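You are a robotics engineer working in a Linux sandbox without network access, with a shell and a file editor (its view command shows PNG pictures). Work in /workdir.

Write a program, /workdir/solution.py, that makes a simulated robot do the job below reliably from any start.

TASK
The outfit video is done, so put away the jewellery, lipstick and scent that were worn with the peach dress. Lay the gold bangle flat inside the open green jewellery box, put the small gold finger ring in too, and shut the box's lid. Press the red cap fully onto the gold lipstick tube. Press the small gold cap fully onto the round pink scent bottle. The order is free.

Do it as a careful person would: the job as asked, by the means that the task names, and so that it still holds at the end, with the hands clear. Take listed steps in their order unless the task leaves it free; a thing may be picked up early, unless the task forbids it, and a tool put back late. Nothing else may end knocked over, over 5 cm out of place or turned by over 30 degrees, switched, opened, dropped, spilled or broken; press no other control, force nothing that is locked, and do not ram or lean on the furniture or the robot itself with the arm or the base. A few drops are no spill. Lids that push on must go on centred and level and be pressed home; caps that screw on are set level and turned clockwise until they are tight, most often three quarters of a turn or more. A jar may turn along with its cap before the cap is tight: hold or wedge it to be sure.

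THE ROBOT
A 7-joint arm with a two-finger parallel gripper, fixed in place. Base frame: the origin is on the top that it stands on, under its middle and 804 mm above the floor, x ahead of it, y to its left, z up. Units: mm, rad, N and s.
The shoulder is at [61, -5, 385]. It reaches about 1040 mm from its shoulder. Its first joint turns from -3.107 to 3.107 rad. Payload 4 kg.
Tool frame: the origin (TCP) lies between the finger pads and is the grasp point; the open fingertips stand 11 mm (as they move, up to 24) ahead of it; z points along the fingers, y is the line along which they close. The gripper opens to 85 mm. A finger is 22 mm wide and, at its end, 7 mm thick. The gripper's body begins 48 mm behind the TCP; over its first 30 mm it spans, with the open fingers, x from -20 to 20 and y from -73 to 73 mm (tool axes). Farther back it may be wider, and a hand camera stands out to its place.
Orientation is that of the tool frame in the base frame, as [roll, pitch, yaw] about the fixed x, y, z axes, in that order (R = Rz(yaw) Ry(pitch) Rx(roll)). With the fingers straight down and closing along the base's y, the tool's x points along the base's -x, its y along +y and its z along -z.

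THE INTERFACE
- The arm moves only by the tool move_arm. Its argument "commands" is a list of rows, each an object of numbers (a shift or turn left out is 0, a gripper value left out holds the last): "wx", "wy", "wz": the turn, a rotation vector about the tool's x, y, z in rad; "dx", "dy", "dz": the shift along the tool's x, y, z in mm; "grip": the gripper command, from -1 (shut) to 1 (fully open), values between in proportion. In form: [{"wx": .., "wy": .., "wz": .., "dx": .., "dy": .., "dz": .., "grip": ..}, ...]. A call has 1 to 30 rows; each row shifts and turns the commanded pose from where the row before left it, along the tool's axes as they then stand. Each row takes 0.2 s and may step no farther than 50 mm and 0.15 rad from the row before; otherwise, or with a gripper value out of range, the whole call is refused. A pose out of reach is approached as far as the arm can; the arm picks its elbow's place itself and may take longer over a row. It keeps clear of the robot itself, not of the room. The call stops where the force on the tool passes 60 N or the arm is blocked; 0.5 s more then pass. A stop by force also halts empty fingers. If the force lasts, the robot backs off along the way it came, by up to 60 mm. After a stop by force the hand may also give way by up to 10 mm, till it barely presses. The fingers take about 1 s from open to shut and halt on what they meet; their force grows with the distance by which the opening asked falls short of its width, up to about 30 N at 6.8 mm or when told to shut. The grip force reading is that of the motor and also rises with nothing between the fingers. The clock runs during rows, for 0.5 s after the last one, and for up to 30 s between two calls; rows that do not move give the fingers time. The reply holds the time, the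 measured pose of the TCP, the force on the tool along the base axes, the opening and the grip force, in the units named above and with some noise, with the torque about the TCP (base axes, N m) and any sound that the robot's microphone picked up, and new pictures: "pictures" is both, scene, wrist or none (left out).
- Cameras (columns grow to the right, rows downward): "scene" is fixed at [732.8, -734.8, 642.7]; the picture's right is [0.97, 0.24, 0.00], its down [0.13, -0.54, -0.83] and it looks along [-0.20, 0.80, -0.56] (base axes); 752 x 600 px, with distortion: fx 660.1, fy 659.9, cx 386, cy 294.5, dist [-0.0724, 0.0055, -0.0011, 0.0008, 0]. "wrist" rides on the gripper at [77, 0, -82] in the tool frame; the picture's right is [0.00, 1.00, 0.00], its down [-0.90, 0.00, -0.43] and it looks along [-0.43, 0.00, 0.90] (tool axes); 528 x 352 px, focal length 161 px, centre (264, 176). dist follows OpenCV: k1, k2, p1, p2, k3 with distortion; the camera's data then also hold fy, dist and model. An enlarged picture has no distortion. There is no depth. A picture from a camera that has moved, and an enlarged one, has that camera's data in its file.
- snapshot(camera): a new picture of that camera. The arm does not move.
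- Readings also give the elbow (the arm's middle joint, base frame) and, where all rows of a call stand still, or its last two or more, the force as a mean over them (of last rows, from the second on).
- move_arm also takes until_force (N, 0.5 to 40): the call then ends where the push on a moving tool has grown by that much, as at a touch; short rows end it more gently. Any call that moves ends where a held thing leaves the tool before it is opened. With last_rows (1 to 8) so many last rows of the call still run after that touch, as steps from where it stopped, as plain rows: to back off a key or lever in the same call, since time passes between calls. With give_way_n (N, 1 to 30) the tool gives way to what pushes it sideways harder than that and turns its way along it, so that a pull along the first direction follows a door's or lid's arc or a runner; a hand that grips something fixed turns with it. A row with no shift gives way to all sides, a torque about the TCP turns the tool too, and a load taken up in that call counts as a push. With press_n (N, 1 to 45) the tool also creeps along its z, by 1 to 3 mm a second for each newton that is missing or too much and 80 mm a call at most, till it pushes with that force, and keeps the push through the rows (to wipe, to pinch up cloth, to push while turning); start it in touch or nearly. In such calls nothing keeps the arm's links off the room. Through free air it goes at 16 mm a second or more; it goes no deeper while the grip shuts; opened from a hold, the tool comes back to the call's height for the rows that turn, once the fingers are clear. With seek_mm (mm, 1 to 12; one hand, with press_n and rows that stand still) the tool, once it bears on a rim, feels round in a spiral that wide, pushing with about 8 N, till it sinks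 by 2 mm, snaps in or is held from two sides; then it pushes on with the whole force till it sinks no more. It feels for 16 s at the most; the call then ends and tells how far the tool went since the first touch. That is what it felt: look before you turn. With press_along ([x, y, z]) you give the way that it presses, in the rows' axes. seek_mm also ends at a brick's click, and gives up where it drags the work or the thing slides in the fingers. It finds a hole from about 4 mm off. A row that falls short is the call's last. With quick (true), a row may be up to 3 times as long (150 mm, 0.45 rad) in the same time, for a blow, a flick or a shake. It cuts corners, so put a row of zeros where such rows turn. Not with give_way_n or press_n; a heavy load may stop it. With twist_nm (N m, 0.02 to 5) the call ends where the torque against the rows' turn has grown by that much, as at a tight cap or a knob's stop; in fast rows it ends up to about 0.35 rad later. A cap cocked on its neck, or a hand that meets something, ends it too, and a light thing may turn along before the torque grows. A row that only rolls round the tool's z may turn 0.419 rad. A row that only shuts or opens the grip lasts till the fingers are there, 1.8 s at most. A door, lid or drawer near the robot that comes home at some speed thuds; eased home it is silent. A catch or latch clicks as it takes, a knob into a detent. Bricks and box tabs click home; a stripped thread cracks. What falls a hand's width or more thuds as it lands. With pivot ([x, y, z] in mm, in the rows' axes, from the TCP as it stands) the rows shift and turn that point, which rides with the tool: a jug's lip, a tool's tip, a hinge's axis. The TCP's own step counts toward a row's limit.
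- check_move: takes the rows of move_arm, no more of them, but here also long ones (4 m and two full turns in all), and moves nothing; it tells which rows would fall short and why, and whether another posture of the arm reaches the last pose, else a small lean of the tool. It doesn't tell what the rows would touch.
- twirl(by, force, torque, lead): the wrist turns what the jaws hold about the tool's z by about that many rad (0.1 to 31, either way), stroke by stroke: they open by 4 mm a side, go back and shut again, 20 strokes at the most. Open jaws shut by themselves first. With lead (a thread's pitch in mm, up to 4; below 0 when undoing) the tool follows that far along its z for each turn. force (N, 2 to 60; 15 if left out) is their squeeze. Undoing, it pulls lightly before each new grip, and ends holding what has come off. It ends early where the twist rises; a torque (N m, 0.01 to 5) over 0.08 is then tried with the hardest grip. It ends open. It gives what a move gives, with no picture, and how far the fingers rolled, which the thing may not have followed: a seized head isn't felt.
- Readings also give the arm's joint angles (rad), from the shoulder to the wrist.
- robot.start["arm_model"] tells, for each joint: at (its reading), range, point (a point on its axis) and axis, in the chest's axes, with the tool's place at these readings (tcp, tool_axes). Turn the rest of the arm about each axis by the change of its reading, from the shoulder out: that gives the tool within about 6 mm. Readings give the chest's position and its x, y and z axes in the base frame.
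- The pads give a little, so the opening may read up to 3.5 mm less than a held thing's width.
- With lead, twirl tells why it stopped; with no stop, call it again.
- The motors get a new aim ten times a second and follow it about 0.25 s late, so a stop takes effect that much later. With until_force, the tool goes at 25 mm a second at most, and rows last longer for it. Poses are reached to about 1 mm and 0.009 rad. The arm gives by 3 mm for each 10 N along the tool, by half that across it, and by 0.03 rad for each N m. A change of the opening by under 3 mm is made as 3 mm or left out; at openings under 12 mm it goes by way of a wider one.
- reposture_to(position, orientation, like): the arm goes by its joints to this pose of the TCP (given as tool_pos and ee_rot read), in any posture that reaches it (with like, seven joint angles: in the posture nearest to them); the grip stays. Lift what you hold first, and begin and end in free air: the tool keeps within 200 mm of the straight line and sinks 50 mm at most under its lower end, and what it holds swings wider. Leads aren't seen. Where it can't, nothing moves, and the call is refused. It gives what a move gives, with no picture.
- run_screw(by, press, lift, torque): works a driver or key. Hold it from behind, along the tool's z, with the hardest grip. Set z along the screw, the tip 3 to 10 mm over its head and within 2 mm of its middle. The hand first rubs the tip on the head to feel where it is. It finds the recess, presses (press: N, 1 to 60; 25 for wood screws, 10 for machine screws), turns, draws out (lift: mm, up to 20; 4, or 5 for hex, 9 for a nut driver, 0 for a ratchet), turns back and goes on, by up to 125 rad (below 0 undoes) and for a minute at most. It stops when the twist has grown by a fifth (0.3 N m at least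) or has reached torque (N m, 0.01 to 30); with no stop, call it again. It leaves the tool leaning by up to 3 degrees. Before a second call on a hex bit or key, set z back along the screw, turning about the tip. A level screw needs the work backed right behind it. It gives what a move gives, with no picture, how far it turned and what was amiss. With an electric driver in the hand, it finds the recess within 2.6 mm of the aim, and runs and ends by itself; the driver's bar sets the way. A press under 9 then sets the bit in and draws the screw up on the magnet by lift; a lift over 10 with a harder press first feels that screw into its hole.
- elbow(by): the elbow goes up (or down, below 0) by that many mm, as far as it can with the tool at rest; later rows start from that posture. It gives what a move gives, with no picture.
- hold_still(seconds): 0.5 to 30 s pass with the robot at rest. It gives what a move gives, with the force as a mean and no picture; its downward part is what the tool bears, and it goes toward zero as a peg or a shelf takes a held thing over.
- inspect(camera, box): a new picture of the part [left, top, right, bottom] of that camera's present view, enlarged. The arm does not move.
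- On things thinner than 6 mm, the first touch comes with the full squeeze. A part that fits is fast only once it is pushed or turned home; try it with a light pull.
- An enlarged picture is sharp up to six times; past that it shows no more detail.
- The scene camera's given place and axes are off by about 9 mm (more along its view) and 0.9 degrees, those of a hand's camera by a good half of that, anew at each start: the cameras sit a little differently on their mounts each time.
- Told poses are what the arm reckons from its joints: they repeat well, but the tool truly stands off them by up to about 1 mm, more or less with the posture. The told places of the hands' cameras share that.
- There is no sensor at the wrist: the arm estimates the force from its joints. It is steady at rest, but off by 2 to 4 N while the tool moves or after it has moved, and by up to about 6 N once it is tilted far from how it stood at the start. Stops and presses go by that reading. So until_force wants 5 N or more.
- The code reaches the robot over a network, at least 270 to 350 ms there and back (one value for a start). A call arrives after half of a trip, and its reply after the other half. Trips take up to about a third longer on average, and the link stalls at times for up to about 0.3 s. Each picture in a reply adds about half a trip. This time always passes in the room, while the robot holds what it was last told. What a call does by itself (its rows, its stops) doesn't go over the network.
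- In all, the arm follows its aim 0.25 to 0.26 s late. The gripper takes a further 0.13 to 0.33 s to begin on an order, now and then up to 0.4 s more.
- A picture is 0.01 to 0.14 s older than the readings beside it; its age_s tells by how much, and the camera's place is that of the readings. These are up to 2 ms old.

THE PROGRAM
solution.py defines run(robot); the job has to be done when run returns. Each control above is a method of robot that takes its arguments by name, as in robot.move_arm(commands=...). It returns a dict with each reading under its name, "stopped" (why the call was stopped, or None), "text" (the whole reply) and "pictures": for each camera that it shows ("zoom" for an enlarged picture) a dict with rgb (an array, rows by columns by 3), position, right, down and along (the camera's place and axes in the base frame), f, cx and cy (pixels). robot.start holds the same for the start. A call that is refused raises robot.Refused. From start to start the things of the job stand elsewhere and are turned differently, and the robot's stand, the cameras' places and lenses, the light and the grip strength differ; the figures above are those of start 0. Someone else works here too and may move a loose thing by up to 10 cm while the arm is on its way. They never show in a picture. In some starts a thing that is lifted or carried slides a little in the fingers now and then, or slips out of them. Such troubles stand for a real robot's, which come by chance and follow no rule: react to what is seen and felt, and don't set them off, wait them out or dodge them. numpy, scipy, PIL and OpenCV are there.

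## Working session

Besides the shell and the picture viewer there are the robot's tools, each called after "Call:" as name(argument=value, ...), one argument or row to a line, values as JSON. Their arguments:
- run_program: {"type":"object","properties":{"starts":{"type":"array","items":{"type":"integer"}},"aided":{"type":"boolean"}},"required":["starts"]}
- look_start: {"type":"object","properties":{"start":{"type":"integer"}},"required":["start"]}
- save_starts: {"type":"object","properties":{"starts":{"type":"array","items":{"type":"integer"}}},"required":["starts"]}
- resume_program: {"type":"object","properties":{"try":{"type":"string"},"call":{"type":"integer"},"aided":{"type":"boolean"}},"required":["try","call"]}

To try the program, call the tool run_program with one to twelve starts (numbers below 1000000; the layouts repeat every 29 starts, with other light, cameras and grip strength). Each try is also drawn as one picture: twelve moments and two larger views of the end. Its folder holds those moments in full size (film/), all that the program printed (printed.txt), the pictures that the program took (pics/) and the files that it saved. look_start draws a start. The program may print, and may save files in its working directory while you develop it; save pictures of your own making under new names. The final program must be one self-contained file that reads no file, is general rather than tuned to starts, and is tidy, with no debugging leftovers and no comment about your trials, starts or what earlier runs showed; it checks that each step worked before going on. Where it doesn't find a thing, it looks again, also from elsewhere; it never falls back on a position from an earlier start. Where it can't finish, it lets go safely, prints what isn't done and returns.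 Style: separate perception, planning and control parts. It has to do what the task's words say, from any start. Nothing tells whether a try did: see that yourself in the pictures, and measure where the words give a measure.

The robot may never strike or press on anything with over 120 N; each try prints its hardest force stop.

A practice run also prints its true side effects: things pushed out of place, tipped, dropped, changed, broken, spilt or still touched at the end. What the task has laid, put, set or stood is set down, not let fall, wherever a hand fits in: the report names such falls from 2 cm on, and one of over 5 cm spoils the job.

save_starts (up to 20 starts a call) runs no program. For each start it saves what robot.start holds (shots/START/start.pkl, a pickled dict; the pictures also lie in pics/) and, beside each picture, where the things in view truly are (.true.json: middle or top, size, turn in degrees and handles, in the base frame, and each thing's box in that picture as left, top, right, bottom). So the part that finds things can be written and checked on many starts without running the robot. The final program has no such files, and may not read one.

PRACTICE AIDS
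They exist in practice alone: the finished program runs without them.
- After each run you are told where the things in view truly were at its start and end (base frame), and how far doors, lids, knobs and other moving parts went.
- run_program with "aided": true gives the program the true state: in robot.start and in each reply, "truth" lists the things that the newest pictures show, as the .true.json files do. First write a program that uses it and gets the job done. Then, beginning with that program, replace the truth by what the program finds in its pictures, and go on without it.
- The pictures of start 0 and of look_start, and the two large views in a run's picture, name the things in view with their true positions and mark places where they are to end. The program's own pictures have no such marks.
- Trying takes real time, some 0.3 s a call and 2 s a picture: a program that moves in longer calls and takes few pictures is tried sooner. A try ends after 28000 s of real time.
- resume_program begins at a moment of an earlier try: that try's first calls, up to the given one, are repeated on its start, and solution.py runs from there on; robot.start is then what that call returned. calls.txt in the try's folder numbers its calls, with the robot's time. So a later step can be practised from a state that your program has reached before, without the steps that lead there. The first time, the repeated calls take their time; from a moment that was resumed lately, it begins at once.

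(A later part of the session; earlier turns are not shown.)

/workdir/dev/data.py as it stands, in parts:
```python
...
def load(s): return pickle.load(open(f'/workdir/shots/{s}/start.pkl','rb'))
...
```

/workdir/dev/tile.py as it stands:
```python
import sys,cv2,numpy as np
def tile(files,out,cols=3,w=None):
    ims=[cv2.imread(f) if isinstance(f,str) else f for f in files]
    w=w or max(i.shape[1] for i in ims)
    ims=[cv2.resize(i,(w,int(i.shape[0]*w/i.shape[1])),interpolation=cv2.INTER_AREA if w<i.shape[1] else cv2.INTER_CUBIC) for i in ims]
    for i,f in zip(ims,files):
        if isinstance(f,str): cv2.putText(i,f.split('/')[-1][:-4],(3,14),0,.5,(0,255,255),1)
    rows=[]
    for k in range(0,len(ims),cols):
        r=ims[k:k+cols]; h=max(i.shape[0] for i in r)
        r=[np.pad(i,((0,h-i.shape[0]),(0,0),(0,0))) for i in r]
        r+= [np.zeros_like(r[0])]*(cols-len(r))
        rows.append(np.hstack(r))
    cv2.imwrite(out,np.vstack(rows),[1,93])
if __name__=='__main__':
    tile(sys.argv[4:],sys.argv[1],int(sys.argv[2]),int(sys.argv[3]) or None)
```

```bash
cd /workdir && awk '/> measure ring #105/,/> stow ring #167/' runs/009_start0/log.txt | grep "rows" | cut -c1-230 | head -60; echo; awk '/> stow bangle #183/,/> cap gold/' runs/009_start0/log.txt | cut -c1-230 | head -150
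```

```text
   #106 t 184.0 rows 15   [589.7, -1.8, 128.5] [-3.142, -0.005, 0.522] f [-0.3, -0.7, 0.4] w 38.3 q [ 1.5 -2.2 -1.   3. ]  
   #108 t 186.4 rows 6   [624.7, -63.3, 129.3] [3.138, 0.005, 0.522] f [-0.3, -0.1, 0.2] w 38.3 q [ 1.4 -2.  -1.3  3.1]  
   #110 t 188.8 rows 6   [634.7, -14.9, 39.8] [-3.14, -0.005, 0.523] f [-0.5, -0.4, -0.4] w 38.3 q [ 1.3 -1.9 -1.1  3. ]  
   #111 t 189.8 rows 1   [633.6, -17.9, 38.4] [-3.14, -0.005, 0.522] f [0.0, -0.2, 0.1] w 38.3 q [ 1.3 -1.9 -1.1  3. ]  
   #112 t 190.8 rows 1   [634.1, -17.1, 39.7] [3.138, 0.005, 0.524] f [-0.5, -0.4, 0.6] w 38.3 q [ 1.3 -1.9 -1.1  3. ]  
   #114 t 193.1 rows 5  F [634.3, -17.4, 18.7] [3.14, 0.005, 0.525] f [-2.3, -0.4, 3.6] w 38.9 q [ 1.3 -1.9 -1.1  3. ]  
   #115 t 194.0 rows 1   [634.3, -17.3, 18.8] [-3.142, 0.005, 0.525] f [-0.7, 0.0, -0.2] w 38.9 q [ 1.3 -1.9 -1.1  3. ]  
   #116 t 195.6 rows 1 g=-1.00  [634.5, -17.1, 20.0] [-3.142, 0.003, 0.525] f [-0.5, 0.7, 2.7] w 22.4 q [ 1.3 -1.9 -1.1  3. ]  
   #119 t 197.5 rows 1   [632.7, -17.0, 38.0] [3.14, -0.001, 0.525] f [0.2, 0.2, -0.6] w 22.4 q [ 1.3 -1.9 -1.1  3. ]  
   #120 t 198.8 rows 30   [632.0, -15.8, 108.9] [3.138, -0.007, 0.48] f [-0.2, -0.3, -0.3] w 0.0 q [ 1.4 -2.  -1.2  2.9]  stopped in row 3: the held thing left the tool; the commanded pose is now the measured one
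   #121 t 199.8 rows 1   [632.2, -15.5, 108.7] [3.138, -0.005, 0.48] f [-0.6, -0.4, -0.3] w 0.0 q [ 1.4 -2.  -1.2  2.9]  
   #122 t 203.2 rows 13   [665.7, -15.9, 240.9] [3.14, 0.174, -0.024] f [-0.3, -0.9, -0.5] w 0.0 q [ 0.8 -2.3 -1.7  2.8]  
   #125 t 206.3 rows 1 g=-0.11  [665.7, -16.1, 241.0] [3.14, 0.174, -0.033] f [-0.4, -0.7, -0.3] w 38.0 q [ 0.8 -2.3 -1.7  2.8]  
   #126 t 209.3 rows 11   [599.2, 16.4, 131.3] [-3.14, 0.141, 0.523] f [-0.8, -0.1, -0.5] w 38.0 q [ 1.3 -2.1 -1.4  2.9]  
   #128 t 211.7 rows 6   [635.0, -44.4, 131.9] [-3.14, 0.136, 0.532] f [-0.5, -0.7, -0.2] w 38.0 q [ 1.2 -1.9 -1.6  3.1]  
   #130 t 214.2 rows 6   [628.3, -8.3, 38.8] [-3.14, 0.145, 0.523] f [-1.2, -0.3, -0.8] w 38.0 q [ 1.2 -1.8 -1.4  3. ]  
   #132 t 216.8 rows 5  F [627.6, -8.8, 20.2] [3.142, 0.136, 0.522] f [-0.3, -1.7, 0.8] w 38.0 q [ 1.2 -1.8 -1.4  3. ]  stopped in row 5: the force on the tool changed by as much as was asked; the commanded pose now lies on the ro
   #133 t 217.8 rows 1   [627.6, -8.4, 22.3] [3.142, 0.136, 0.522] f [0.3, -1.1, -0.7] w 38.0 q [ 1.2 -1.8 -1.4  3. ]  
   #134 t 219.3 rows 1 g=-1.00  [628.5, -8.2, 25.2] [3.14, 0.133, 0.522] f [-0.7, -0.3, 3.4] w 0.0 q [ 1.2 -1.8 -1.4  3. ]  
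   #135 t 220.9 rows 1 g=-0.11  [627.7, -8.6, 23.0] [3.14, 0.133, 0.522] f [-1.0, -0.9, -0.4] w 38.0 q [ 1.2 -1.8 -1.4  3. ]  
   #136 t 222.5 rows 4   [627.2, -8.8, 100.3] [3.14, 0.131, 0.522] f [-0.4, -0.4, -0.6] w 38.0 q [ 1.2 -1.9 -1.5  3. ]  
   #137 t 225.7 rows 12   [663.1, -6.9, 238.5] [3.134, 0.178, -0.014] f [-0.4, -0.7, -0.1] w 38.0 q [ 0.8 -2.1 -1.8  2.7]  
   #140 t 228.0 rows 1 g=-0.11  [663.0, -6.8, 238.3] [3.135, 0.178, -0.012] f [-0.3, -0.6, -0.1] w 38.0 q [ 0.8 -2.1 -1.8  2.7]  
   #141 t 231.4 rows 13   [580.7, 9.5, 129.1] [-3.141, -0.002, 0.519] f [-0.4, -0.6, -0.5] w 38.0 q [ 1.6 -1.8 -1.4  2.8]  
   #143 t 233.8 rows 6   [615.4, -51.4, 128.4] [-3.138, -0.002, 0.527] f [-0.5, -1.0, -0.3] w 38.0 q [ 1.4 -1.8 -1.4  3. ]  
   #145 t 236.2 rows 6   [626.2, -6.2, 39.5] [3.14, 0.005, 0.52] f [-1.2, -1.4, -1.0] w 38.0 q [ 1.4 -1.7 -1.3  2.9]  
   #147 t 238.8 rows 5  F [625.5, -6.1, 18.8] [3.14, 0.004, 0.52] f [0.5, -0.4, 1.2] w 38.0 q [ 1.4 -1.7 -1.3  2.9]  stopped in row 5: the force on the tool changed by as much as was asked; the commanded pose now lies on the row's
   #148 t 239.8 rows 1   [625.1, -6.2, 21.1] [3.14, 0.004, 0.52] f [0.0, -0.8, -0.2] w 38.0 q [ 1.4 -1.7 -1.3  2.9]  
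   #149 t 241.6 rows 1 g=-1.00  [625.5, -4.6, 23.9] [3.14, -0.003, 0.522] f [-0.7, 0.4, 3.5] w 0.0 q [ 1.4 -1.7 -1.3  2.9]  
   #150 t 243.6 rows 1 g=-0.11  [625.3, -4.7, 23.8] [3.138, 0.0, 0.52] f [-0.9, 0.6, -0.5] w 38.0 q [ 1.4 -1.7 -1.3  2.9]  
   #151 t 245.1 rows 4   [625.3, -6.3, 96.7] [3.138, -0.002, 0.52] f [-0.5, -0.3, -1.3] w 38.0 q [ 1.4 -1.8 -1.3  2.9]  
   #152 t 248.5 rows 13   [660.7, -5.3, 240.0] [3.142, 0.177, -0.005] f [-0.6, -0.9, -1.1] w 38.0 q [ 0.8 -2.1 -1.8  2.7]  
   #155 t 250.8 rows 1 g=-0.11  [660.7, -5.3, 239.8] [3.142, 0.176, -0.004] f [-0.5, -0.8, -1.0] w 38.0 q [ 0.8 -2.1 -1.8  2.7]  
   #156 t 254.2 rows 13   [582.1, 6.8, 129.0] [3.138, -0.003, 0.522] f [0.0, 0.2, -0.4] w 38.0 q [ 1.6 -1.8 -1.4  2.8]  
   #158 t 256.6 rows 6   [617.2, -54.8, 128.4] [-3.133, 0.002, 0.52] f [0.0, 0.0, -0.8] w 38.0 q [ 1.4 -1.8 -1.4  3. ]  
   #160 t 259.1 rows 6   [628.6, -7.5, 38.4] [3.142, -0.002, 0.522] f [-0.7, -0.2, 0.2] w 38.0 q [ 1.4 -1.7 -1.3  2.9]  
   #161 t 260.1 rows 1   [627.0, -9.3, 40.1] [3.14, -0.003, 0.522] f [-1.1, 0.5, -1.2] w 38.0 q [ 1.4 -1.7 -1.3  2.9]  
   #163 t 262.6 rows 5  F [627.1, -8.2, 18.7] [3.142, 0.005, 0.531] f [-0.4, 1.2, 0.7] w 38.0 q [ 1.4 -1.7 -1.3  2.9]  stopped in row 5: the force on the tool changed by as much as was asked; the commanded pose now lies on the row
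   #164 t 263.6 rows 1   [627.4, -8.3, 21.3] [-3.14, 0.004, 0.531] f [-0.2, -0.7, -1.2] w 38.0 q [ 1.4 -1.7 -1.3  2.9]  
   #165 t 265.4 rows 1 g=-1.00  [627.9, -8.4, 23.8] [-3.142, 0.002, 0.531] f [-1.1, -0.3, 3.7] w 0.0 q [ 1.4 -1.7 -1.3  2.9]  
   #166 t 267.4 rows 1 g=-0.11  [627.7, -8.4, 23.8] [-3.14, 0.005, 0.531] f [-1.1, 0.3, -0.6] w 38.0 q [ 1.4 -1.7 -1.3  2.9]  
   #167 t 268.9 rows 4   [626.7, -8.7, 96.7] [-3.14, 0.003, 0.531] f [-0.9, 0.0, -1.4] w 38.0 q [ 1.4 -1.8 -1.3  2.9]  

> stow bangle #183 cpu 18
> pick bangle jewellery box #183 cpu 18
> locate bangle #183 cpu 18
   #184 t 295.7 rows 16   [567.6, -184.9, 207.3] [-3.141, -0.525, -0.351] f [-0.1, 1.2, -1.5] w 38.0 q [ 2.  -1.4 -1.   1.8]  
   #185 detect bangle [(0.73, [688.0, -231.0, -1.0])]
   #186 fit bangle 1 sup 0.92 [ 687.71 -230.64   -4.23] moved [ 0.17 -0.02 -0.4 ] rot [0. 0. 0.]  ERR [ 0.71  0.36 -0.43] tilt 0
   plan plan_placing [486.74  94.95  26.3 ] twist -2.05 tilt 0 span 440 cost 1.01
   plan plan_placing [509.46  81.89  26.3 ] twist -2.53 tilt 0 span 460 cost 1.34
   plan plan_placing [482.45  92.33  27.6 ] twist -1.88 tilt 8 span 446 cost 2.22
   plan plan_placing [512.15  74.91  27.6 ] twist -2.57 tilt 8 span 497 cost 3.04
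   plan plan_placing [481.73  98.65  27.6 ] twist -1.97 tilt 8 span 418 cost 0.94
   plan plan_placing [514.93  89.21  27.6 ] twist -2.21 tilt 8 span 440 cost 1.15
   plan plan_transfer [ 671.61 -258.53   19.9 ] twist -0.12 tilt 0 span 666 
   #187 t 299.4 rows 1 g=-0.48  [567.8, -184.8, 207.3] [-3.141, -0.525, -0.351] f [-0.1, 1.3, -1.6] w 22.1 q [ 2.  -1.4 -1.   1.8]  
> measure bangle #187 cpu 19
   #188 t 302.8 rows 13   [678.8, -184.4, 129.7] [3.14, 0.002, -0.524] f [-0.5, -0.5, -0.9] w 22.1 q [ 1.  -1.9 -1.4  2.4]  
   #190 t 305.2 rows 6   [644.1, -244.7, 131.0] [3.14, -0.002, -0.523] f [0.0, 0.4, -0.2] w 22.1 q [ 1.  -1.9 -1.4  2.4]  
   #191 fit bangle 2 sup 0.87 [ 687.89 -230.48   -3.85] moved [-0.23  0.07  0.38] rot [0. 0. 0.]  ERR [ 0.89  0.52 -0.05] tilt 0
   #192 t 307.6 rows 5   [672.1, -258.0, 40.9] [3.14, 0.0, -0.522] f [-1.1, 0.5, 0.1] w 22.1 q [ 0.9 -1.9 -1.3  2.5]  
   #193 fit bangle 1 sup 0.80 [ 687.99 -230.24   -3.85] moved [-0.06 -0.01  0.  ] rot [0. 0. 0.]  ERR [ 0.99  0.76 -0.05] tilt 0
   #194 t 310.3 rows 5  F [672.0, -258.7, 20.1] [3.14, 0.0, -0.523] f [-1.9, -1.2, 0.3] w 22.1 q [ 0.9 -1.9 -1.3  2.5]  stopped in row 5: the force on the tool changed by as much as was asked; the commanded pose now lies on the ro
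   #195 t 311.3 rows 1   [671.3, -259.9, 21.5] [3.14, -0.002, -0.523] f [0.1, -0.9, 0.1] w 22.1 q [ 0.9 -1.9 -1.3  2.5]  
   #196 t 312.7 rows 1 g=-1.00  [671.2, -258.9, 21.5] [3.14, 0.0, -0.523] f [-1.0, 0.1, 0.3] w 8.9 q [ 0.9 -1.9 -1.3  2.5]  
   #198 fit bangle 1 sup 0.76 [ -1.89 -31.72  25.48] moved [-0.8   0.72  0.18] rot [-0.28 -0.31  0.22]  INHAND
   #199 t 314.6 rows 1   [671.6, -258.2, 40.3] [-3.14, 0.002, -0.522] f [0.1, 0.3, 0.0] w 8.9 q [ 0.9 -1.9 -1.3  2.5]  
   plan plan_placing [486.65  92.98  27.58] twist -2.04 tilt 0 span 439 cost 1.06
> measure jewellery box #199 cpu 20
   #200 t 319.4 rows 30   [635.4, -49.8, 175.8] [-3.136, -0.002, -1.181] f [0.5, 0.0, -1.0] w 0.0 q [ 1.3 -2.  -1.3  1.4] thud stopped in row 19: the held thing left the tool; the commanded pose is now the measured one
< measure SETBACK the arm stopped: stopped in row 19: the held thing left the tool; the commanded pose is now the measured one
< stow SETBACK the arm stopped: stopped in row 19: the held thing left the tool; the commanded pose is now the measured one
> recover #200 cpu 20
   #201 t 320.4 rows 1   [635.4, -50.0, 175.8] [-3.136, -0.003, -1.181] f [0.3, 0.1, -1.0] w 0.0 q [ 1.3 -2.  -1.3  1.4]  
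> stow bangle #201 cpu 20
> pick bangle jewellery box #201 cpu 20
> locate bangle #201 cpu 20
   #202 t 325.2 rows 20   [507.0, -38.1, 206.4] [3.14, -0.52, -0.089] f [0.8, 0.0, -1.5] w 0.0 q [ 2.3 -1.3 -0.9  1.5]  
   #203 detect bangle [(0.76, [713.0, -47.0, -1.0])]
   #204 fit bangle 1 sup 0.91 [713.55 -46.68  -4.05] moved [ 0.23 -0.2  -0.21] rot [0. 0. 0.]  ERR [ 0.55  0.32 -0.25] tilt 0
   plan plan_placing [486.74  94.95  26.3 ] twist -2.05 tilt 0 span 440 cost 1.01
   plan plan_placing [509.46  81.89  26.3 ] twist -2.53 tilt 0 span 460 cost 1.34
   plan plan_placing [482.45  92.33  27.6 ] twist -1.88 tilt 8 span 446 cost 2.22
   plan plan_placing [512.15  74.91  27.6 ] twist -2.57 tilt 8 span 497 cost 3.04
   plan plan_placing [481.73  98.65  27.6 ] twist -1.97 tilt 8 span 418 cost 0.94
   plan plan_placing [514.93  89.21  27.6 ] twist -2.21 tilt 8 span 440 cost 1.15
   plan plan_placing [473.26  89.15  28.41] twist -1.97 tilt 16 span 452 cost 3.93
   plan plan_placing [489.93 102.7   28.41] twist -2.17 tilt 16 span 393 cost 1.12
   plan plan_placing [512.56  99.31  28.41] twist -1.87 tilt 16 span 435 cost 0.96
   plan plan_transfer [705.21 -77.78  20.09] twist -0.14 tilt 0 span 652 
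   #205 t 330.2 rows 1 g=-0.48  [507.1, -37.9, 206.2] [3.142, -0.52, -0.089] f [0.8, -0.1, -1.4] w 22.1 q [ 2.3 -1.3 -0.9  1.5]  
> measure bangle #205 cpu 23
   #206 t 334.3 rows 16   [692.8, -2.9, 131.3] [-3.138, -0.004, -0.264] f [-0.5, -0.3, -0.7] w 22.1 q [ 1.1 -2.  -1.4  2.3]  
   #208 t 336.7 rows 6   [675.5, -72.5, 131.3] [3.14, 0.002, -0.257] f [0.0, 0.3, -0.2] w 22.1 q [ 1.1 -2.  -1.4  2.4]  
   #209 fit bangle 2 sup 0.90 [713.79 -46.49  -4.14] moved [ 0.17 -0.11 -0.1 ] rot [0. 0. 0.]  ERR [ 0.79  0.51 -0.34] tilt 0
   #210 t 339.1 rows 5   [705.6, -77.2, 41.2] [3.14, 0.0, -0.265] f [-0.2, -0.6, -0.7] w 22.1 q [ 1.  -1.9 -1.3  2.5]  
   #211 fit bangle 1 sup 0.79 [713.64 -46.17  -4.14] moved [-0.24  0.03  0.  ] rot [0. 0. 0.]  ERR [ 0.64  0.83 -0.34] tilt 0
   #212 t 341.9 rows 6  F [705.6, -77.3, 20.3] [3.14, 0.0, -0.265] f [-0.8, -0.2, 0.3] w 22.1 q [ 0.9 -1.9 -1.3  2.5]  stopped in row 6: the force on the tool changed by as much as was asked; the commanded pose now lies on the row
   #213 t 342.9 rows 1   [705.7, -77.4, 21.1] [3.14, 0.0, -0.265] f [-0.5, -0.1, -0.8] w 22.1 q [ 0.9 -1.9 -1.3  2.5]  
   #214 t 344.5 rows 1 g=-1.00  [705.1, -77.9, 21.3] [3.14, 0.0, -0.265] f [0.1, 0.1, -0.3] w 8.9 q [ 1.  -1.9 -1.3  2.5]  
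   #216 fit bangle 1 sup 0.77 [ -1.82 -31.73  25.39] moved [-0.99  0.3  -0.1 ] rot [-0.11 -0.18  0.08]  INHAND
   #217 t 346.3 rows 1   [704.9, -77.5, 40.6] [3.14, 0.0, -0.257] f [0.0, -0.3, -1.5] w 8.9 q [ 1.  -1.9 -1.3  2.5]  
   plan plan_placing [486.75  93.18  27.56] twist -2.05 tilt 0 span 440 cost 1.01
> measure jewellery box #217 cpu 23
   #218 t 353.2 rows 29   [542.5, 105.4, 240.6] [3.141, -0.002, -1.829] f [-0.7, -0.2, -1.6] w 8.9 q [ 1.6 -2.3 -1.2  0.4]  
   #220 t 355.6 rows 6   [475.1, 124.4, 240.8] [3.141, -0.002, -1.834] f [-0.2, 1.0, -1.2] w 8.9 q [ 1.8 -2.4 -1.1  0.3]  
   #221 fit jewellery box 2 sup 0.82 [503.95  95.59  -3.31] moved [-0.38  0.54  0.52] rot [ 0.    0.   -0.56] lid 100.0 ERR [ 0.95 -0.41  0.69] tilt 0
   #222 fit bangle 1 sup 0.78 [ -1.79 -31.74  25.31] moved [ 0.02  0.   -0.08] rot [0.19 0.14 0.21]  INHAND
   plan plan_placing [488.47  93.11  28.1 ] twist -2.05 tilt 0 span 442 cost 1.02
> set_down #222 cpu 23
   #223 t 359.3 rows 8   [487.8, 93.4, 93.6] [-3.14, -0.002, -1.836] f [-0.2, 0.4, -0.6] w 8.9 q [ 1.9 -2.1 -0.8  0.2]  
   #224 t 363.3 rows 15  F [489.3, 93.5, 27.2] [-3.14, -0.002, -1.836] f [-1.6, 0.5, 0.2] w 8.9 q [ 1.9 -1.9 -0.7  0.1]  stopped in row 15: the force on the tool changed by as much as was asked; the commanded pose now lies on the 
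   #225 t 364.5 rows 1   [488.7, 93.8, 28.9] [3.133, 0.002, -1.845] f [-0.5, -0.5, -1.1] w 8.9 q [ 1.9 -1.9 -0.7  0.1]  
   #226 t 365.9 rows 1 g=-0.65  [489.1, 93.4, 29.3] [3.136, 0.002, -1.843] f [0.1, -0.5, -0.4] w 14.5 q [ 1.9 -1.9 -0.7  0.1]  
   #227 t 367.5 rows 4   [488.8, 92.6, 93.1] [3.14, 0.001, -1.834] f [0.2, -1.0, -1.7] w 14.5 q [ 1.9 -2.1 -0.8  0.2]  
> measure bangle #227 cpu 23
   #228 t 369.9 rows 8   [553.1, 75.3, 113.8] [3.135, 0.342, -1.909] f [1.0, 1.2, -0.6] w 14.5 q [ 1.8 -2.2 -0.7  0.5]  
   #230 t 372.3 rows 6   [487.0, 98.1, 114.1] [-3.138, 0.345, -1.906] f [-0.2, 0.1, -0.2] w 14.5 q [ 2.  -2.1 -0.5  0.2]  
   #231 fit bangle 2 sup 0.91 [520.71  85.53   2.06] moved [ 0.37  0.28 -0.63] rot [0. 0. 0.]  ERR [ 0.71  0.53 -0.14] tilt 0
> shut_lid #231 cpu 24
> locate jewellery box #231 cpu 24
   #232 t 379.6 rows 30   [569.1, 108.8, 382.5] [-3.133, 0.171, 0.215] f [-0.9, 0.0, -0.7] w 14.5 q [ 1.  -2.2 -1.9  2.6]  
   #233 t 380.6 rows 1   [569.0, 108.6, 382.2] [-3.133, 0.171, 0.213] f [-0.6, -0.2, -0.7] w 14.5 q [ 1.  -2.2 -1.9  2.6]  
   #234 detect jewellery box [(0.87, [505.0, 95.0, 33.0])]
   #235 fit jewellery box 1 sup 0.87 [501.67  95.58  -6.99] moved [-1.73 -0.41 -3.16] rot [ 0.    0.   -0.34] lid 100.7 ERR [-1.33 -0.42 -2.99] tilt 0
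   #236 t 383.8 rows 1 g=-0.29  [569.0, 108.6, 382.2] [-3.133, 0.171, 0.213] f [-0.7, -0.2, -0.6] w 30.4 q [ 1.  -2.2 -1.9  2.6]  
> measure jewellery box #236 cpu 25
   #237 t 388.2 rows 18   [481.7, 149.2, 233.1] [3.134, 0.351, 1.255] f [0.3, -0.1, 0.1] w 30.4 q [ 1.5 -2.  -1.8  3. ]  
   #239 t 390.0 rows 6   [508.0, 140.6, 233.2] [3.138, 0.349, 1.253] f [-1.6, 0.1, -1.4] w 30.4 q [ 1.4 -1.8 -2.   3.1]  
   #240 t 391.0 rows 1   [508.9, 140.1, 233.0] [3.135, 0.351, 1.253] f [-0.9, 0.1, -0.7] w 30.4 q [ 1.4 -1.8 -2.   3.1]  
< measure SETBACK the arm fell short
< shut_lid SETBACK the arm fell short
> recover #240 cpu 25
   #241 t 392.0 rows 1   [508.8, 140.2, 233.0] [3.135, 0.351, 1.253] f [-0.9, 0.0, -0.6] w 30.4 q [ 1.4 -1.8 -2.   3.1]  
> shut_lid #241 cpu 25
> locate jewellery box #241 cpu 25
   #242 t 396.2 rows 17   [568.1, 109.6, 377.9] [-3.14, 0.173, 0.215] f [-1.1, 0.0, 0.2] w 30.4 q [ 1.  -2.2 -1.9  2.6]  
   #243 detect jewellery box [(0.86, [504.0, 95.0, 33.0])]
   #244 fit jewellery box 1 sup 0.89 [501.93  95.66  -6.72] moved [-1.46 -0.36 -2.89] rot [ 0.    0.   -0.38] lid 100.6 ERR [-1.07 -0.34 -2.72] tilt 0
   #245 t 399.0 rows 1 g=-0.29  [568.0, 110.0, 377.8] [-3.14, 0.173, 0.215] f [-1.2, 0.1, 0.1] w 30.4 q [ 1.  -2.2 -1.9  2.6]  
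> measure jewellery box #245 cpu 26
   #246 t 403.2 rows 17   [481.8, 149.4, 233.6] [-3.138, 0.348, 1.258] f [-0.2, 0.0, -0.9] w 30.4 q [ 1.5 -2.  -1.8  3.1]  
   #248 t 405.0 rows 6   [508.6, 141.4, 234.0] [3.135, 0.346, 1.253] f [0.1, -0.2, -0.2] w 30.4 q [ 1.4 -1.8 -2.   3.1]  
   #249 t 406.0 rows 1   [509.3, 140.6, 232.4] [3.133, 0.346, 1.253] f [-0.3, 0.3, -0.5] w 30.4 q [ 1.4 -1.8 -2.   3.1]  
< measure SETBACK the arm fell short
< shut_lid SETBACK the arm fell short
> recover #249 cpu 26
   #250 t 407.0 rows 1   [509.2, 140.7, 232.5] [3.133, 0.346, 1.253] f [-0.4, 0.2, -0.5] w 30.4 q [ 1.4 -1.8 -2.   3.1]  
> shut_lid #250 cpu 26
> locate jewellery box #250 cpu 26
   #251 t 411.2 rows 17   [568.1, 110.8, 379.1] [-3.142, 0.174, 0.208] f [0.0, -1.3, -0.5] w 30.4 q [ 1.  -2.2 -1.9  2.6]  
   #252 detect jewellery box [(0.86, [504.0, 94.0, 33.0])]
   #253 fit jewellery box 1 sup 0.89 [501.72  95.4   -6.71] moved [-1.96 -0.34 -2.88] rot [ 0.    0.   -0.34] lid 100.6 ERR [-1.28 -0.6  -2.71] tilt 0
   #254 t 414.2 rows 1 g=-0.29  [568.0, 110.8, 378.9] [-3.142, 0.174, 0.21] f [0.1, -1.2, -0.8] w 30.4 q [ 1.  -2.2 -1.9  2.6]  
> measure jewellery box #254 cpu 27
   #255 t 418.6 rows 18   [481.0, 148.0, 233.4] [-3.142, 0.351, 1.262] f [-0.2, -0.4, -0.5] w 30.4 q [ 1.5 -2.  -1.8  3.1]  
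   #257 t 420.4 rows 6   [507.2, 141.4, 233.4] [-3.14, 0.348, 1.26] f [-1.5, -1.5, 0.1] w 30.4 q [ 1.4 -1.8 -2.   3.1]  
   #258 t 421.4 rows 1   [508.4, 140.4, 233.1] [3.136, 0.347, 1.253] f [-2.2, -0.3, -1.1] w 30.4 q [ 1.4 -1.8 -2.   3.1]  
< measure SETBACK the arm fell short
< shut_lid SETBACK the arm fell short
> recover #258 cpu 27
   #259 t 422.4 rows 1   [508.5, 140.2, 233.1] [3.138, 0.347, 1.253] f [-2.3, -0.5, -1.0] w 30.4 q [ 1.4 -1.8 -2.   3.1]  
> shut_lid #259 cpu 27
> locate jewellery box #259 cpu 27
   #260 t 426.6 rows 17   [567.6, 110.5, 378.8] [3.14, 0.176, 0.213] f [-0.3, -0.3, 0.4] w 30.4 q [ 1.  -2.2 -1.9  2.6]  
   #261 detect jewellery box [(0.86, [504.0, 96.0, 33.0])]
   #262 fit jewellery box 1 sup 0.88 [502.01  95.52  -6.83] moved [-1.54  0.77 -3.  ] rot [ 0.    0.   -0.35] lid 100.6 ERR [-0.99 -0.48 -2.83] tilt 0
   #263 t 429.4 rows 1 g=-0.29  [567.5, 110.5, 378.5] [3.14, 0.176, 0.213] f [-0.2, -0.1, 0.4] w 30.4 q [ 1.  -2.2 -1.9  2.6]  
> measure jewellery box #263 cpu 28
   #264 t 433.6 rows 17   [481.3, 149.1, 233.3] [-3.136, 0.347, 1.262] f [-0.4, -0.2, 0.3] w 30.4 q [ 1.5 -2.  -1.8  3.1]  
   #266 t 435.6 rows 6   [508.1, 141.6, 233.2] [3.135, 0.347, 1.258] f [-0.8, 0.7, 0.3] w 30.4 q [ 1.4 -1.8 -2.   3.1]  
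   #267 t 436.6 rows 1   [510.3, 140.6, 233.3] [3.133, 0.347, 1.25] f [-0.6, -0.1, 0.4] w 30.4 q [ 1.4 -1.8 -2.   3.1]  
< measure SETBACK the arm fell short
< shut_lid SETBACK the arm fell short
> recover #267 cpu 28
   #268 t 437.5 rows 1   [510.2, 140.7, 233.2] [3.133, 0.347, 1.25] f [-0.6, -0.2, 0.2] w 30.4 q [ 1.4 -1.8 -2.   3.1]  
> shut_lid #268 cpu 28
> locate jewellery box #268 cpu 28
   #269 t 441.7 rows 17   [567.5, 110.4, 378.5] [3.141, 0.175, 0.215] f [-0.3, -0.4, -0.1] w 30.4 q [ 1.  -2.2 -1.9  2.6]  
   #270 detect jewellery box [(0.87, [505.0, 95.0, 33.0])]
   #271 fit jewellery box 1 sup 0.88 [502.11  95.3   -6.6 ] moved [-1.65 -0.04 -2.77] rot [ 0.    0.   -0.35] lid 100.6 ERR [-0.89 -0.7  -2.6 ] tilt 0
   #272 t 444.6 rows 1 g=-0.29  [567.5, 110.3, 378.4] [3.141, 0.175, 0.215] f [-0.2, -0.3, 0.0] w 30.4 q [ 1.  -2.2 -1.9  2.6]  
> measure jewellery box #272 cpu 29
   #273 t 448.8 rows 17   [481.5, 149.2, 233.4] [-3.142, 0.344, 1.262] f [-0.9, -0.7, -0.9] w 30.4 q [ 1.5 -2.  -1.8  3.1]  
   #275 t 450.6 rows 6   [508.6, 141.0, 233.5] [3.14, 0.346, 1.256] f [0.5, -0.7, -1.4] w 30.4 q [ 1.4 -1.8 -2.   3.1]  
   #276 t 451.6 rows 1   [509.5, 140.3, 233.6] [3.138, 0.347, 1.25] f [0.0, -0.7, -0.2] w 30.4 q [ 1.4 -1.8 -2.   3.1]  
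< measure SETBACK the arm fell short
< shut_lid SETBACK the arm fell short
> recover #276 cpu 29
   #277 t 452.6 rows 1   [509.5, 140.4, 233.5] [3.138, 0.347, 1.25] f [0.3, -1.0, -0.1] w 30.4 q [ 1.4 -1.8 -2.   3.1]  
> cap red cap #277 cpu 29
> pick red cap lipstick #277 cpu 29
```

```bash
cd /workdir/runs/009_start0 && python ../../dev/tile.py /tmp/a.png 3 520 o012* o015* o113* o118* o131* o146*
```

```text
(no output)
```

View /tmp/a.png

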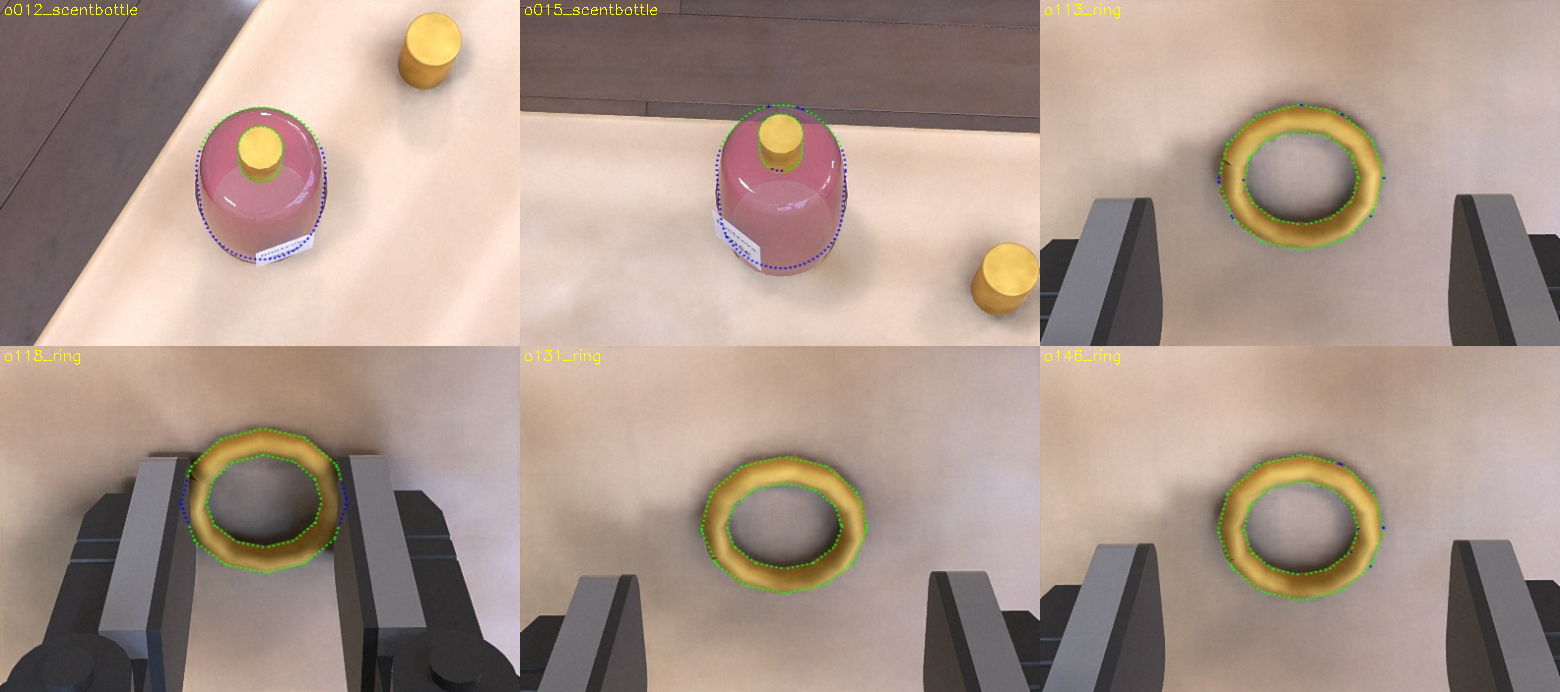

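```bash
cd /workdir && grep "rows" runs/009_start0/log.txt | head -50 | cut -c1-150; python - <<'E'
import pickle
s=pickle.load(open('shots/0/start.pkl','rb'))
print(s.keys())
import json
m=s['arm_model']
print(m)
E
sed -n 1,30p runs/009_start0/calls.txt | cut -c1-200
```

```text
   #5 t 13.9 rows 1 g=-0.29  [444.7, 248.8, 367.1] [3.142, 0.0, 3.142] f [0.0, -0.1, -0.2] w 30.4 q [1.5 0.2 1.3 2.4]  
   #6 t 20.7 rows 30   [565.6, 106.5, 382.8] [-3.14, 0.166, 0.296] f [0.1, -0.4, -0.8] w 30.4 q [ 1.  -0.1  1.6  0.2]  
   #7 t 21.9 rows 2   [569.5, 100.6, 383.4] [-3.142, 0.171, 0.195] f [-1.0, 0.2, 0.0] w 30.4 q [ 1.  -0.1  1.7  0.1]  
   #10 t 28.0 rows 18   [669.9, -129.8, 250.8] [-3.14, -0.515, -0.213] f [0.0, 1.0, -1.3] w 30.4 q [ 1.7 -0.4  0.3  0.3]  
   #13 t 33.6 rows 20   [689.6, -279.0, 225.4] [3.131, -0.701, 0.846] f [0.0, 1.1, -0.8] w 30.4 q [ 0.9 -0.2  1.1  1.6]  
   #20 t 41.1 rows 20   [672.0, -130.8, 251.5] [3.14, -0.518, -0.209] f [0.3, 1.3, -0.6] w 30.4 q [ 1.7 -0.4  0.3  0.3]  
   #23 t 45.1 rows 12   [633.6, -57.1, 308.1] [-3.14, 0.175, -0.1] f [-0.4, -0.4, -0.7] w 30.4 q [ 0.9 -0.2  1.6  0.1]  
   #28 t 51.3 rows 18   [410.0, 293.9, 306.8] [3.14, 0.173, 0.698] f [-0.3, -0.7, -1.2] w 30.4 q [ 1.4 -0.   1.3  0. ]  
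   #33 t 59.6 rows 29   [640.6, -179.1, 272.9] [-3.14, -0.529, -0.3] f [0.0, 0.5, -0.4] w 30.4 q [ 1.8 -0.4  0.3  0.3]  
   #39 t 68.5 rows 30   [352.8, 350.0, 298.6] [-3.14, -0.042, 0.871] f [-0.1, -0.5, -0.8] w 30.4 q [ 1.7 -0.   1.   0. ]  
   #40 t 72.1 rows 14   [126.1, 382.4, 309.9] [-3.14, 0.17, 1.401] f [-0.2, -0.4, -0.6] w 30.4 q [ 1.7  0.1  1.2 -0.1]  
   #46 t 81.0 rows 30   [637.9, 244.3, 272.7] [3.138, -0.518, 0.401] f [-0.5, 1.0, -0.3] w 30.4 q [ 1.7 -0.2  0.4  0.1]  
   #47 t 82.0 rows 1   [638.0, 244.2, 273.4] [3.134, -0.52, 0.403] f [-0.6, 1.3, 0.1] w 30.4 q [ 1.7 -0.2  0.4  0.1]  
   #53 t 89.8 rows 24   [410.3, -71.3, 307.1] [-3.135, 0.174, -0.196] f [-0.1, 0.1, -0.4] w 30.4 q [ 1.8 -0.1  1.2  0.1]  
   #58 t 97.7 rows 27   [313.1, 393.8, 272.4] [-3.142, -0.522, 1.0] f [0.4, 0.5, -0.6] w 30.4 q [ 2.2  0.1  0.1 -0.1]  
   #63 t 102.6 rows 12   [349.0, 302.2, 284.1] [-3.136, 0.178, 0.801] f [-0.6, 0.4, -0.2] w 30.4 q [ 1.6  0.   1.2 -0. ]  
   #66 t 105.2 rows 5   [342.7, 221.9, 267.2] [3.136, 0.174, 0.674] f [-0.3, 0.1, -0.4] w 30.4 q [ 1.8 -0.   1.1  0. ]  
   #69 t 112.5 rows 28   [566.3, -186.4, 207.9] [3.141, -0.526, -0.354] f [0.5, 0.2, -1.1] w 30.4 q [ 2.  -0.3  0.   0.3]  
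   #72 t 115.9 rows 8   [717.2, -194.6, 218.7] [-3.142, -0.52, -0.293] f [-0.3, 0.2, -1.3] w 30.4 q [ 1.5 -0.3  0.4  0.3]  
   #75 t 120.0 rows 12   [504.9, -16.4, 206.9] [-3.141, -0.524, -0.031] f [0.8, 0.4, -0.6] w 30.4 q [ 2.3 -0.3 -0.2  0.3]  
   #78 t 127.0 rows 26   [633.5, -6.0, 199.7] [-3.14, 0.0, -1.726] f [-1.1, -1.2, 0.0] w 30.4 q [ 1.3 -0.8  1.2 -1.2]  
   #80 t 129.6 rows 7   [638.2, 24.7, 329.7] [-3.138, -0.002, -1.726] f [-0.2, -0.4, 0.1] w 30.4 q [ 1.1 -0.7  1.5 -1.3]  
   #82 t 134.6 rows 19   [592.5, -13.9, 329.8] [-3.136, 0.007, -0.026] f [-0.2, -1.2, -0.4] w 30.4 q [ 1.3 -0.4  1.3  0.3]  
   #84 t 139.7 rows 19   [635.9, -54.7, 330.0] [-3.141, 0.002, 1.674] f [-0.6, -1.7, -0.8] w 30.4 q [ 1.1 -0.2  1.4  1.9]  
   #86 t 142.3 rows 7   [634.0, -25.0, 199.1] [-3.141, 0.002, 1.674] f [-1.0, -0.4, -0.1] w 30.4 q [ 1.3 -0.2  1.   1.9]  
   #88 t 146.9 rows 17   [621.3, -14.1, 190.4] [-3.138, -0.001, -0.026] f [0.1, 0.0, -0.5] w 30.4 q [ 1.4 -0.6  1.1  0.4]  
   #90 t 150.0 rows 9   [524.3, 77.8, 199.8] [-3.14, -0.003, -0.024] f [-0.4, -0.5, -0.9] w 30.4 q [ 1.7 -0.6  0.9  0.3]  
   #92 t 153.6 rows 12   [519.1, -102.7, 200.1] [-3.138, -0.001, -0.024] f [-0.2, -0.9, -0.9] w 30.4 q [ 1.7 -0.6  0.9  0.7]  
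   #94 t 157.0 rows 11   [537.4, -12.5, 197.6] [3.134, -0.449, -0.026] f [0.8, -0.2, -0.5] w 30.4 q [ 2.2 -1.1  0.1  1.1]  
   #96 t 160.6 rows 10   [572.1, -13.2, 211.3] [3.14, 0.255, -0.023] f [-0.9, -0.3, -0.4] w 30.4 q [ 1.2 -0.5  1.4  0.4]  
   #98 t 165.8 rows 20   [557.2, 85.5, 202.0] [-3.136, -0.302, -0.925] f [0.9, 0.1, -1.2] w 30.4 q [ 1.8 -0.7  0.8 -0.6]  
   #100 t 172.4 rows 27   [550.3, -111.2, 200.8] [-3.136, -0.302, 0.867] f [0.1, 0.3, -0.9] w 30.4 q [ 1.7 -0.6  0.8  1.7]  
   #102 t 177.3 rows 17   [505.7, -12.5, 205.7] [3.138, -0.518, -0.026] f [-0.2, 0.6, -0.9] w 30.4 q [ 2.3 -1.2 -0.4  1.3]  
   #105 t 180.0 rows 1 g=-0.11  [505.8, -12.6, 205.7] [3.138, -0.518, -0.026] f [0.0, 0.9, -0.9] w 38.3 q [ 2.3 -1.2 -0.4  1.3]  
   #106 t 184.0 rows 15   [589.7, -1.8, 128.5] [-3.142, -0.005, 0.522] f [-0.3, -0.7, 0.4] w 38.3 q [ 1.5 -2.2 -1.   3. ]  
   #108 t 186.4 rows 6   [624.7, -63.3, 129.3] [3.138, 0.005, 0.522] f [-0.3, -0.1, 0.2] w 38.3 q [ 1.4 -2.  -1.3  3.1]  
   #110 t 188.8 rows 6   [634.7, -14.9, 39.8] [-3.14, -0.005, 0.523] f [-0.5, -0.4, -0.4] w 38.3 q [ 1.3 -1.9 -1.1  3. ]  
   #111 t 189.8 rows 1   [633.6, -17.9, 38.4] [-3.14, -0.005, 0.522] f [0.0, -0.2, 0.1] w 38.3 q [ 1.3 -1.9 -1.1  3. ]  
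   #112 t 190.8 rows 1   [634.1, -17.1, 39.7] [3.138, 0.005, 0.524] f [-0.5, -0.4, 0.6] w 38.3 q [ 1.3 -1.9 -1.1  3. ]  
   #114 t 193.1 rows 5  F [634.3, -17.4, 18.7] [3.14, 0.005, 0.525] f [-2.3, -0.4, 3.6] w 38.9 q [ 1.3 -1.9 -1.1  3. ]  
   #115 t 194.0 rows 1   [634.3, -17.3, 18.8] [-3.142, 0.005, 0.525] f [-0.7, 0.0, -0.2] w 38.9 q [ 1.3 -1.9 -1.1  3. ]  
   #116 t 195.6 rows 1 g=-1.00  [634.5, -17.1, 20.0] [-3.142, 0.003, 0.525] f [-0.5, 0.7, 2.7] w 22.4 q [ 1.3 -1.9 -1.1  3. ]  
   #119 t 197.5 rows 1   [632.7, -17.0, 38.0] [3.14, -0.001, 0.525] f [0.2, 0.2, -0.6] w 22.4 q [ 1.3 -1.9 -1.1  3. ]  
   #120 t 198.8 rows 30   [632.0, -15.8, 108.9] [3.138, -0.007, 0.48] f [-0.2, -0.3, -0.3] w 0.0 q [ 1.4 -2.  -1.2  2.9]  stopped in row 3: the held t
   #121 t 199.8 rows 1   [632.2, -15.5, 108.7] [3.138, -0.005, 0.48] f [-0.6, -0.4, -0.3] w 0.0 q [ 1.4 -2.  -1.2  2.9]  
   #122 t 203.2 rows 13   [665.7, -15.9, 240.9] [3.14, 0.174, -0.024] f [-0.3, -0.9, -0.5] w 0.0 q [ 0.8 -2.3 -1.7  2.8]  
   #125 t 206.3 rows 1 g=-0.11  [665.7, -16.1, 241.0] [3.14, 0.174, -0.033] f [-0.4, -0.7, -0.3] w 38.0 q [ 0.8 -2.3 -1.7  2.8]  
   #126 t 209.3 rows 11   [599.2, 16.4, 131.3] [-3.14, 0.141, 0.523] f [-0.8, -0.1, -0.5] w 38.0 q [ 1.3 -2.1 -1.4  2.9]  
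   #128 t 211.7 rows 6   [635.0, -44.4, 131.9] [-3.14, 0.136, 0.532] f [-0.5, -0.7, -0.2] w 38.0 q [ 1.2 -1.9 -1.6  3.1]  
   #130 t 214.2 rows 6   [628.3, -8.3, 38.8] [-3.14, 0.145, 0.523] f [-1.2, -0.3, -0.8] w 38.0 q [ 1.2 -1.8 -1.4  3. ]  
dict_keys(['stopped', 'text', 'time', 'tool_pos', 'ee_rot', 'ft_force', 'wrist_torque', 'grip_width', 'grasp_force', 'joint angles', 'elbow', 'chest position', 'chest axes', 'pictures', 'arm_model'])
{'at': [0.26913, 0.42987, -0.45466, 1.48597, 0.19268, 1.27043, 2.39669], 'range': [[-3.05433, 3.05433], [-2.19911, 2.19911], [-3.05433, 3.05433], [0.03491, 2.53073], [-3.05433, 3.05433], [-2.04204, 2.04204], [-3.05433, 3.05433]], 'point': [[60.0, 0.0, -128.3], [61.4, -5.2, 0.0], [147.6, 12.0, 191.3], [228.2, 40.1, 383.7], [370.6, 179.9, 323.2], [444.8, 248.7, 291.8], [444.7, 248.8, 124.3]], 'axis': [[0.0, 0.0, 1.0], [-0.2659, 0.964, 0.0], [-0.4017, -0.1108, -0.909], [-0.6237, 0.76, 0.183], [-0.7022, -0.6475, 0.296], [-0.6779, 0.7352, 0.0], [0.0001, 0.0, 1.0]], 'slides': [False, False, False, False, False, False, False], 'tcp': [444.7, 248.8, -17.7], 'tool_axes': [[-1.0, -0.0001, 0.0001], [-0.0001, 1.0, 0.0], [-0.0001, 0.0, -1.0]]}
1 0.2 s inspect
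2 0.6 s inspect
3 1.0 s inspect
4 1.4 s inspect
5 13.9 s move_arm
6 20.7 s move_arm
7 21.9 s move_arm
8 22.1 s inspect
9 23.4 s inspect
10 28.0 s move_arm
11 28.2 s inspect
12 28.7 s inspect
13 33.6 s move_arm
14 33.9 s inspect
15 34.3 s inspect
16 34.8 s inspect
17 35.2 s inspect
18 35.6 s inspect
19 36.1 s inspect
20 41.1 s move_arm
21 41.4 s inspect
22 41.8 s inspect
23 45.1 s move_arm
24 45.4 s inspect
25 45.9 s inspect
26 46.3 s inspect
27 46.7 s inspect
28 51.3 s move_arm
29 51.6 s inspect
30 52.0 s inspect
```

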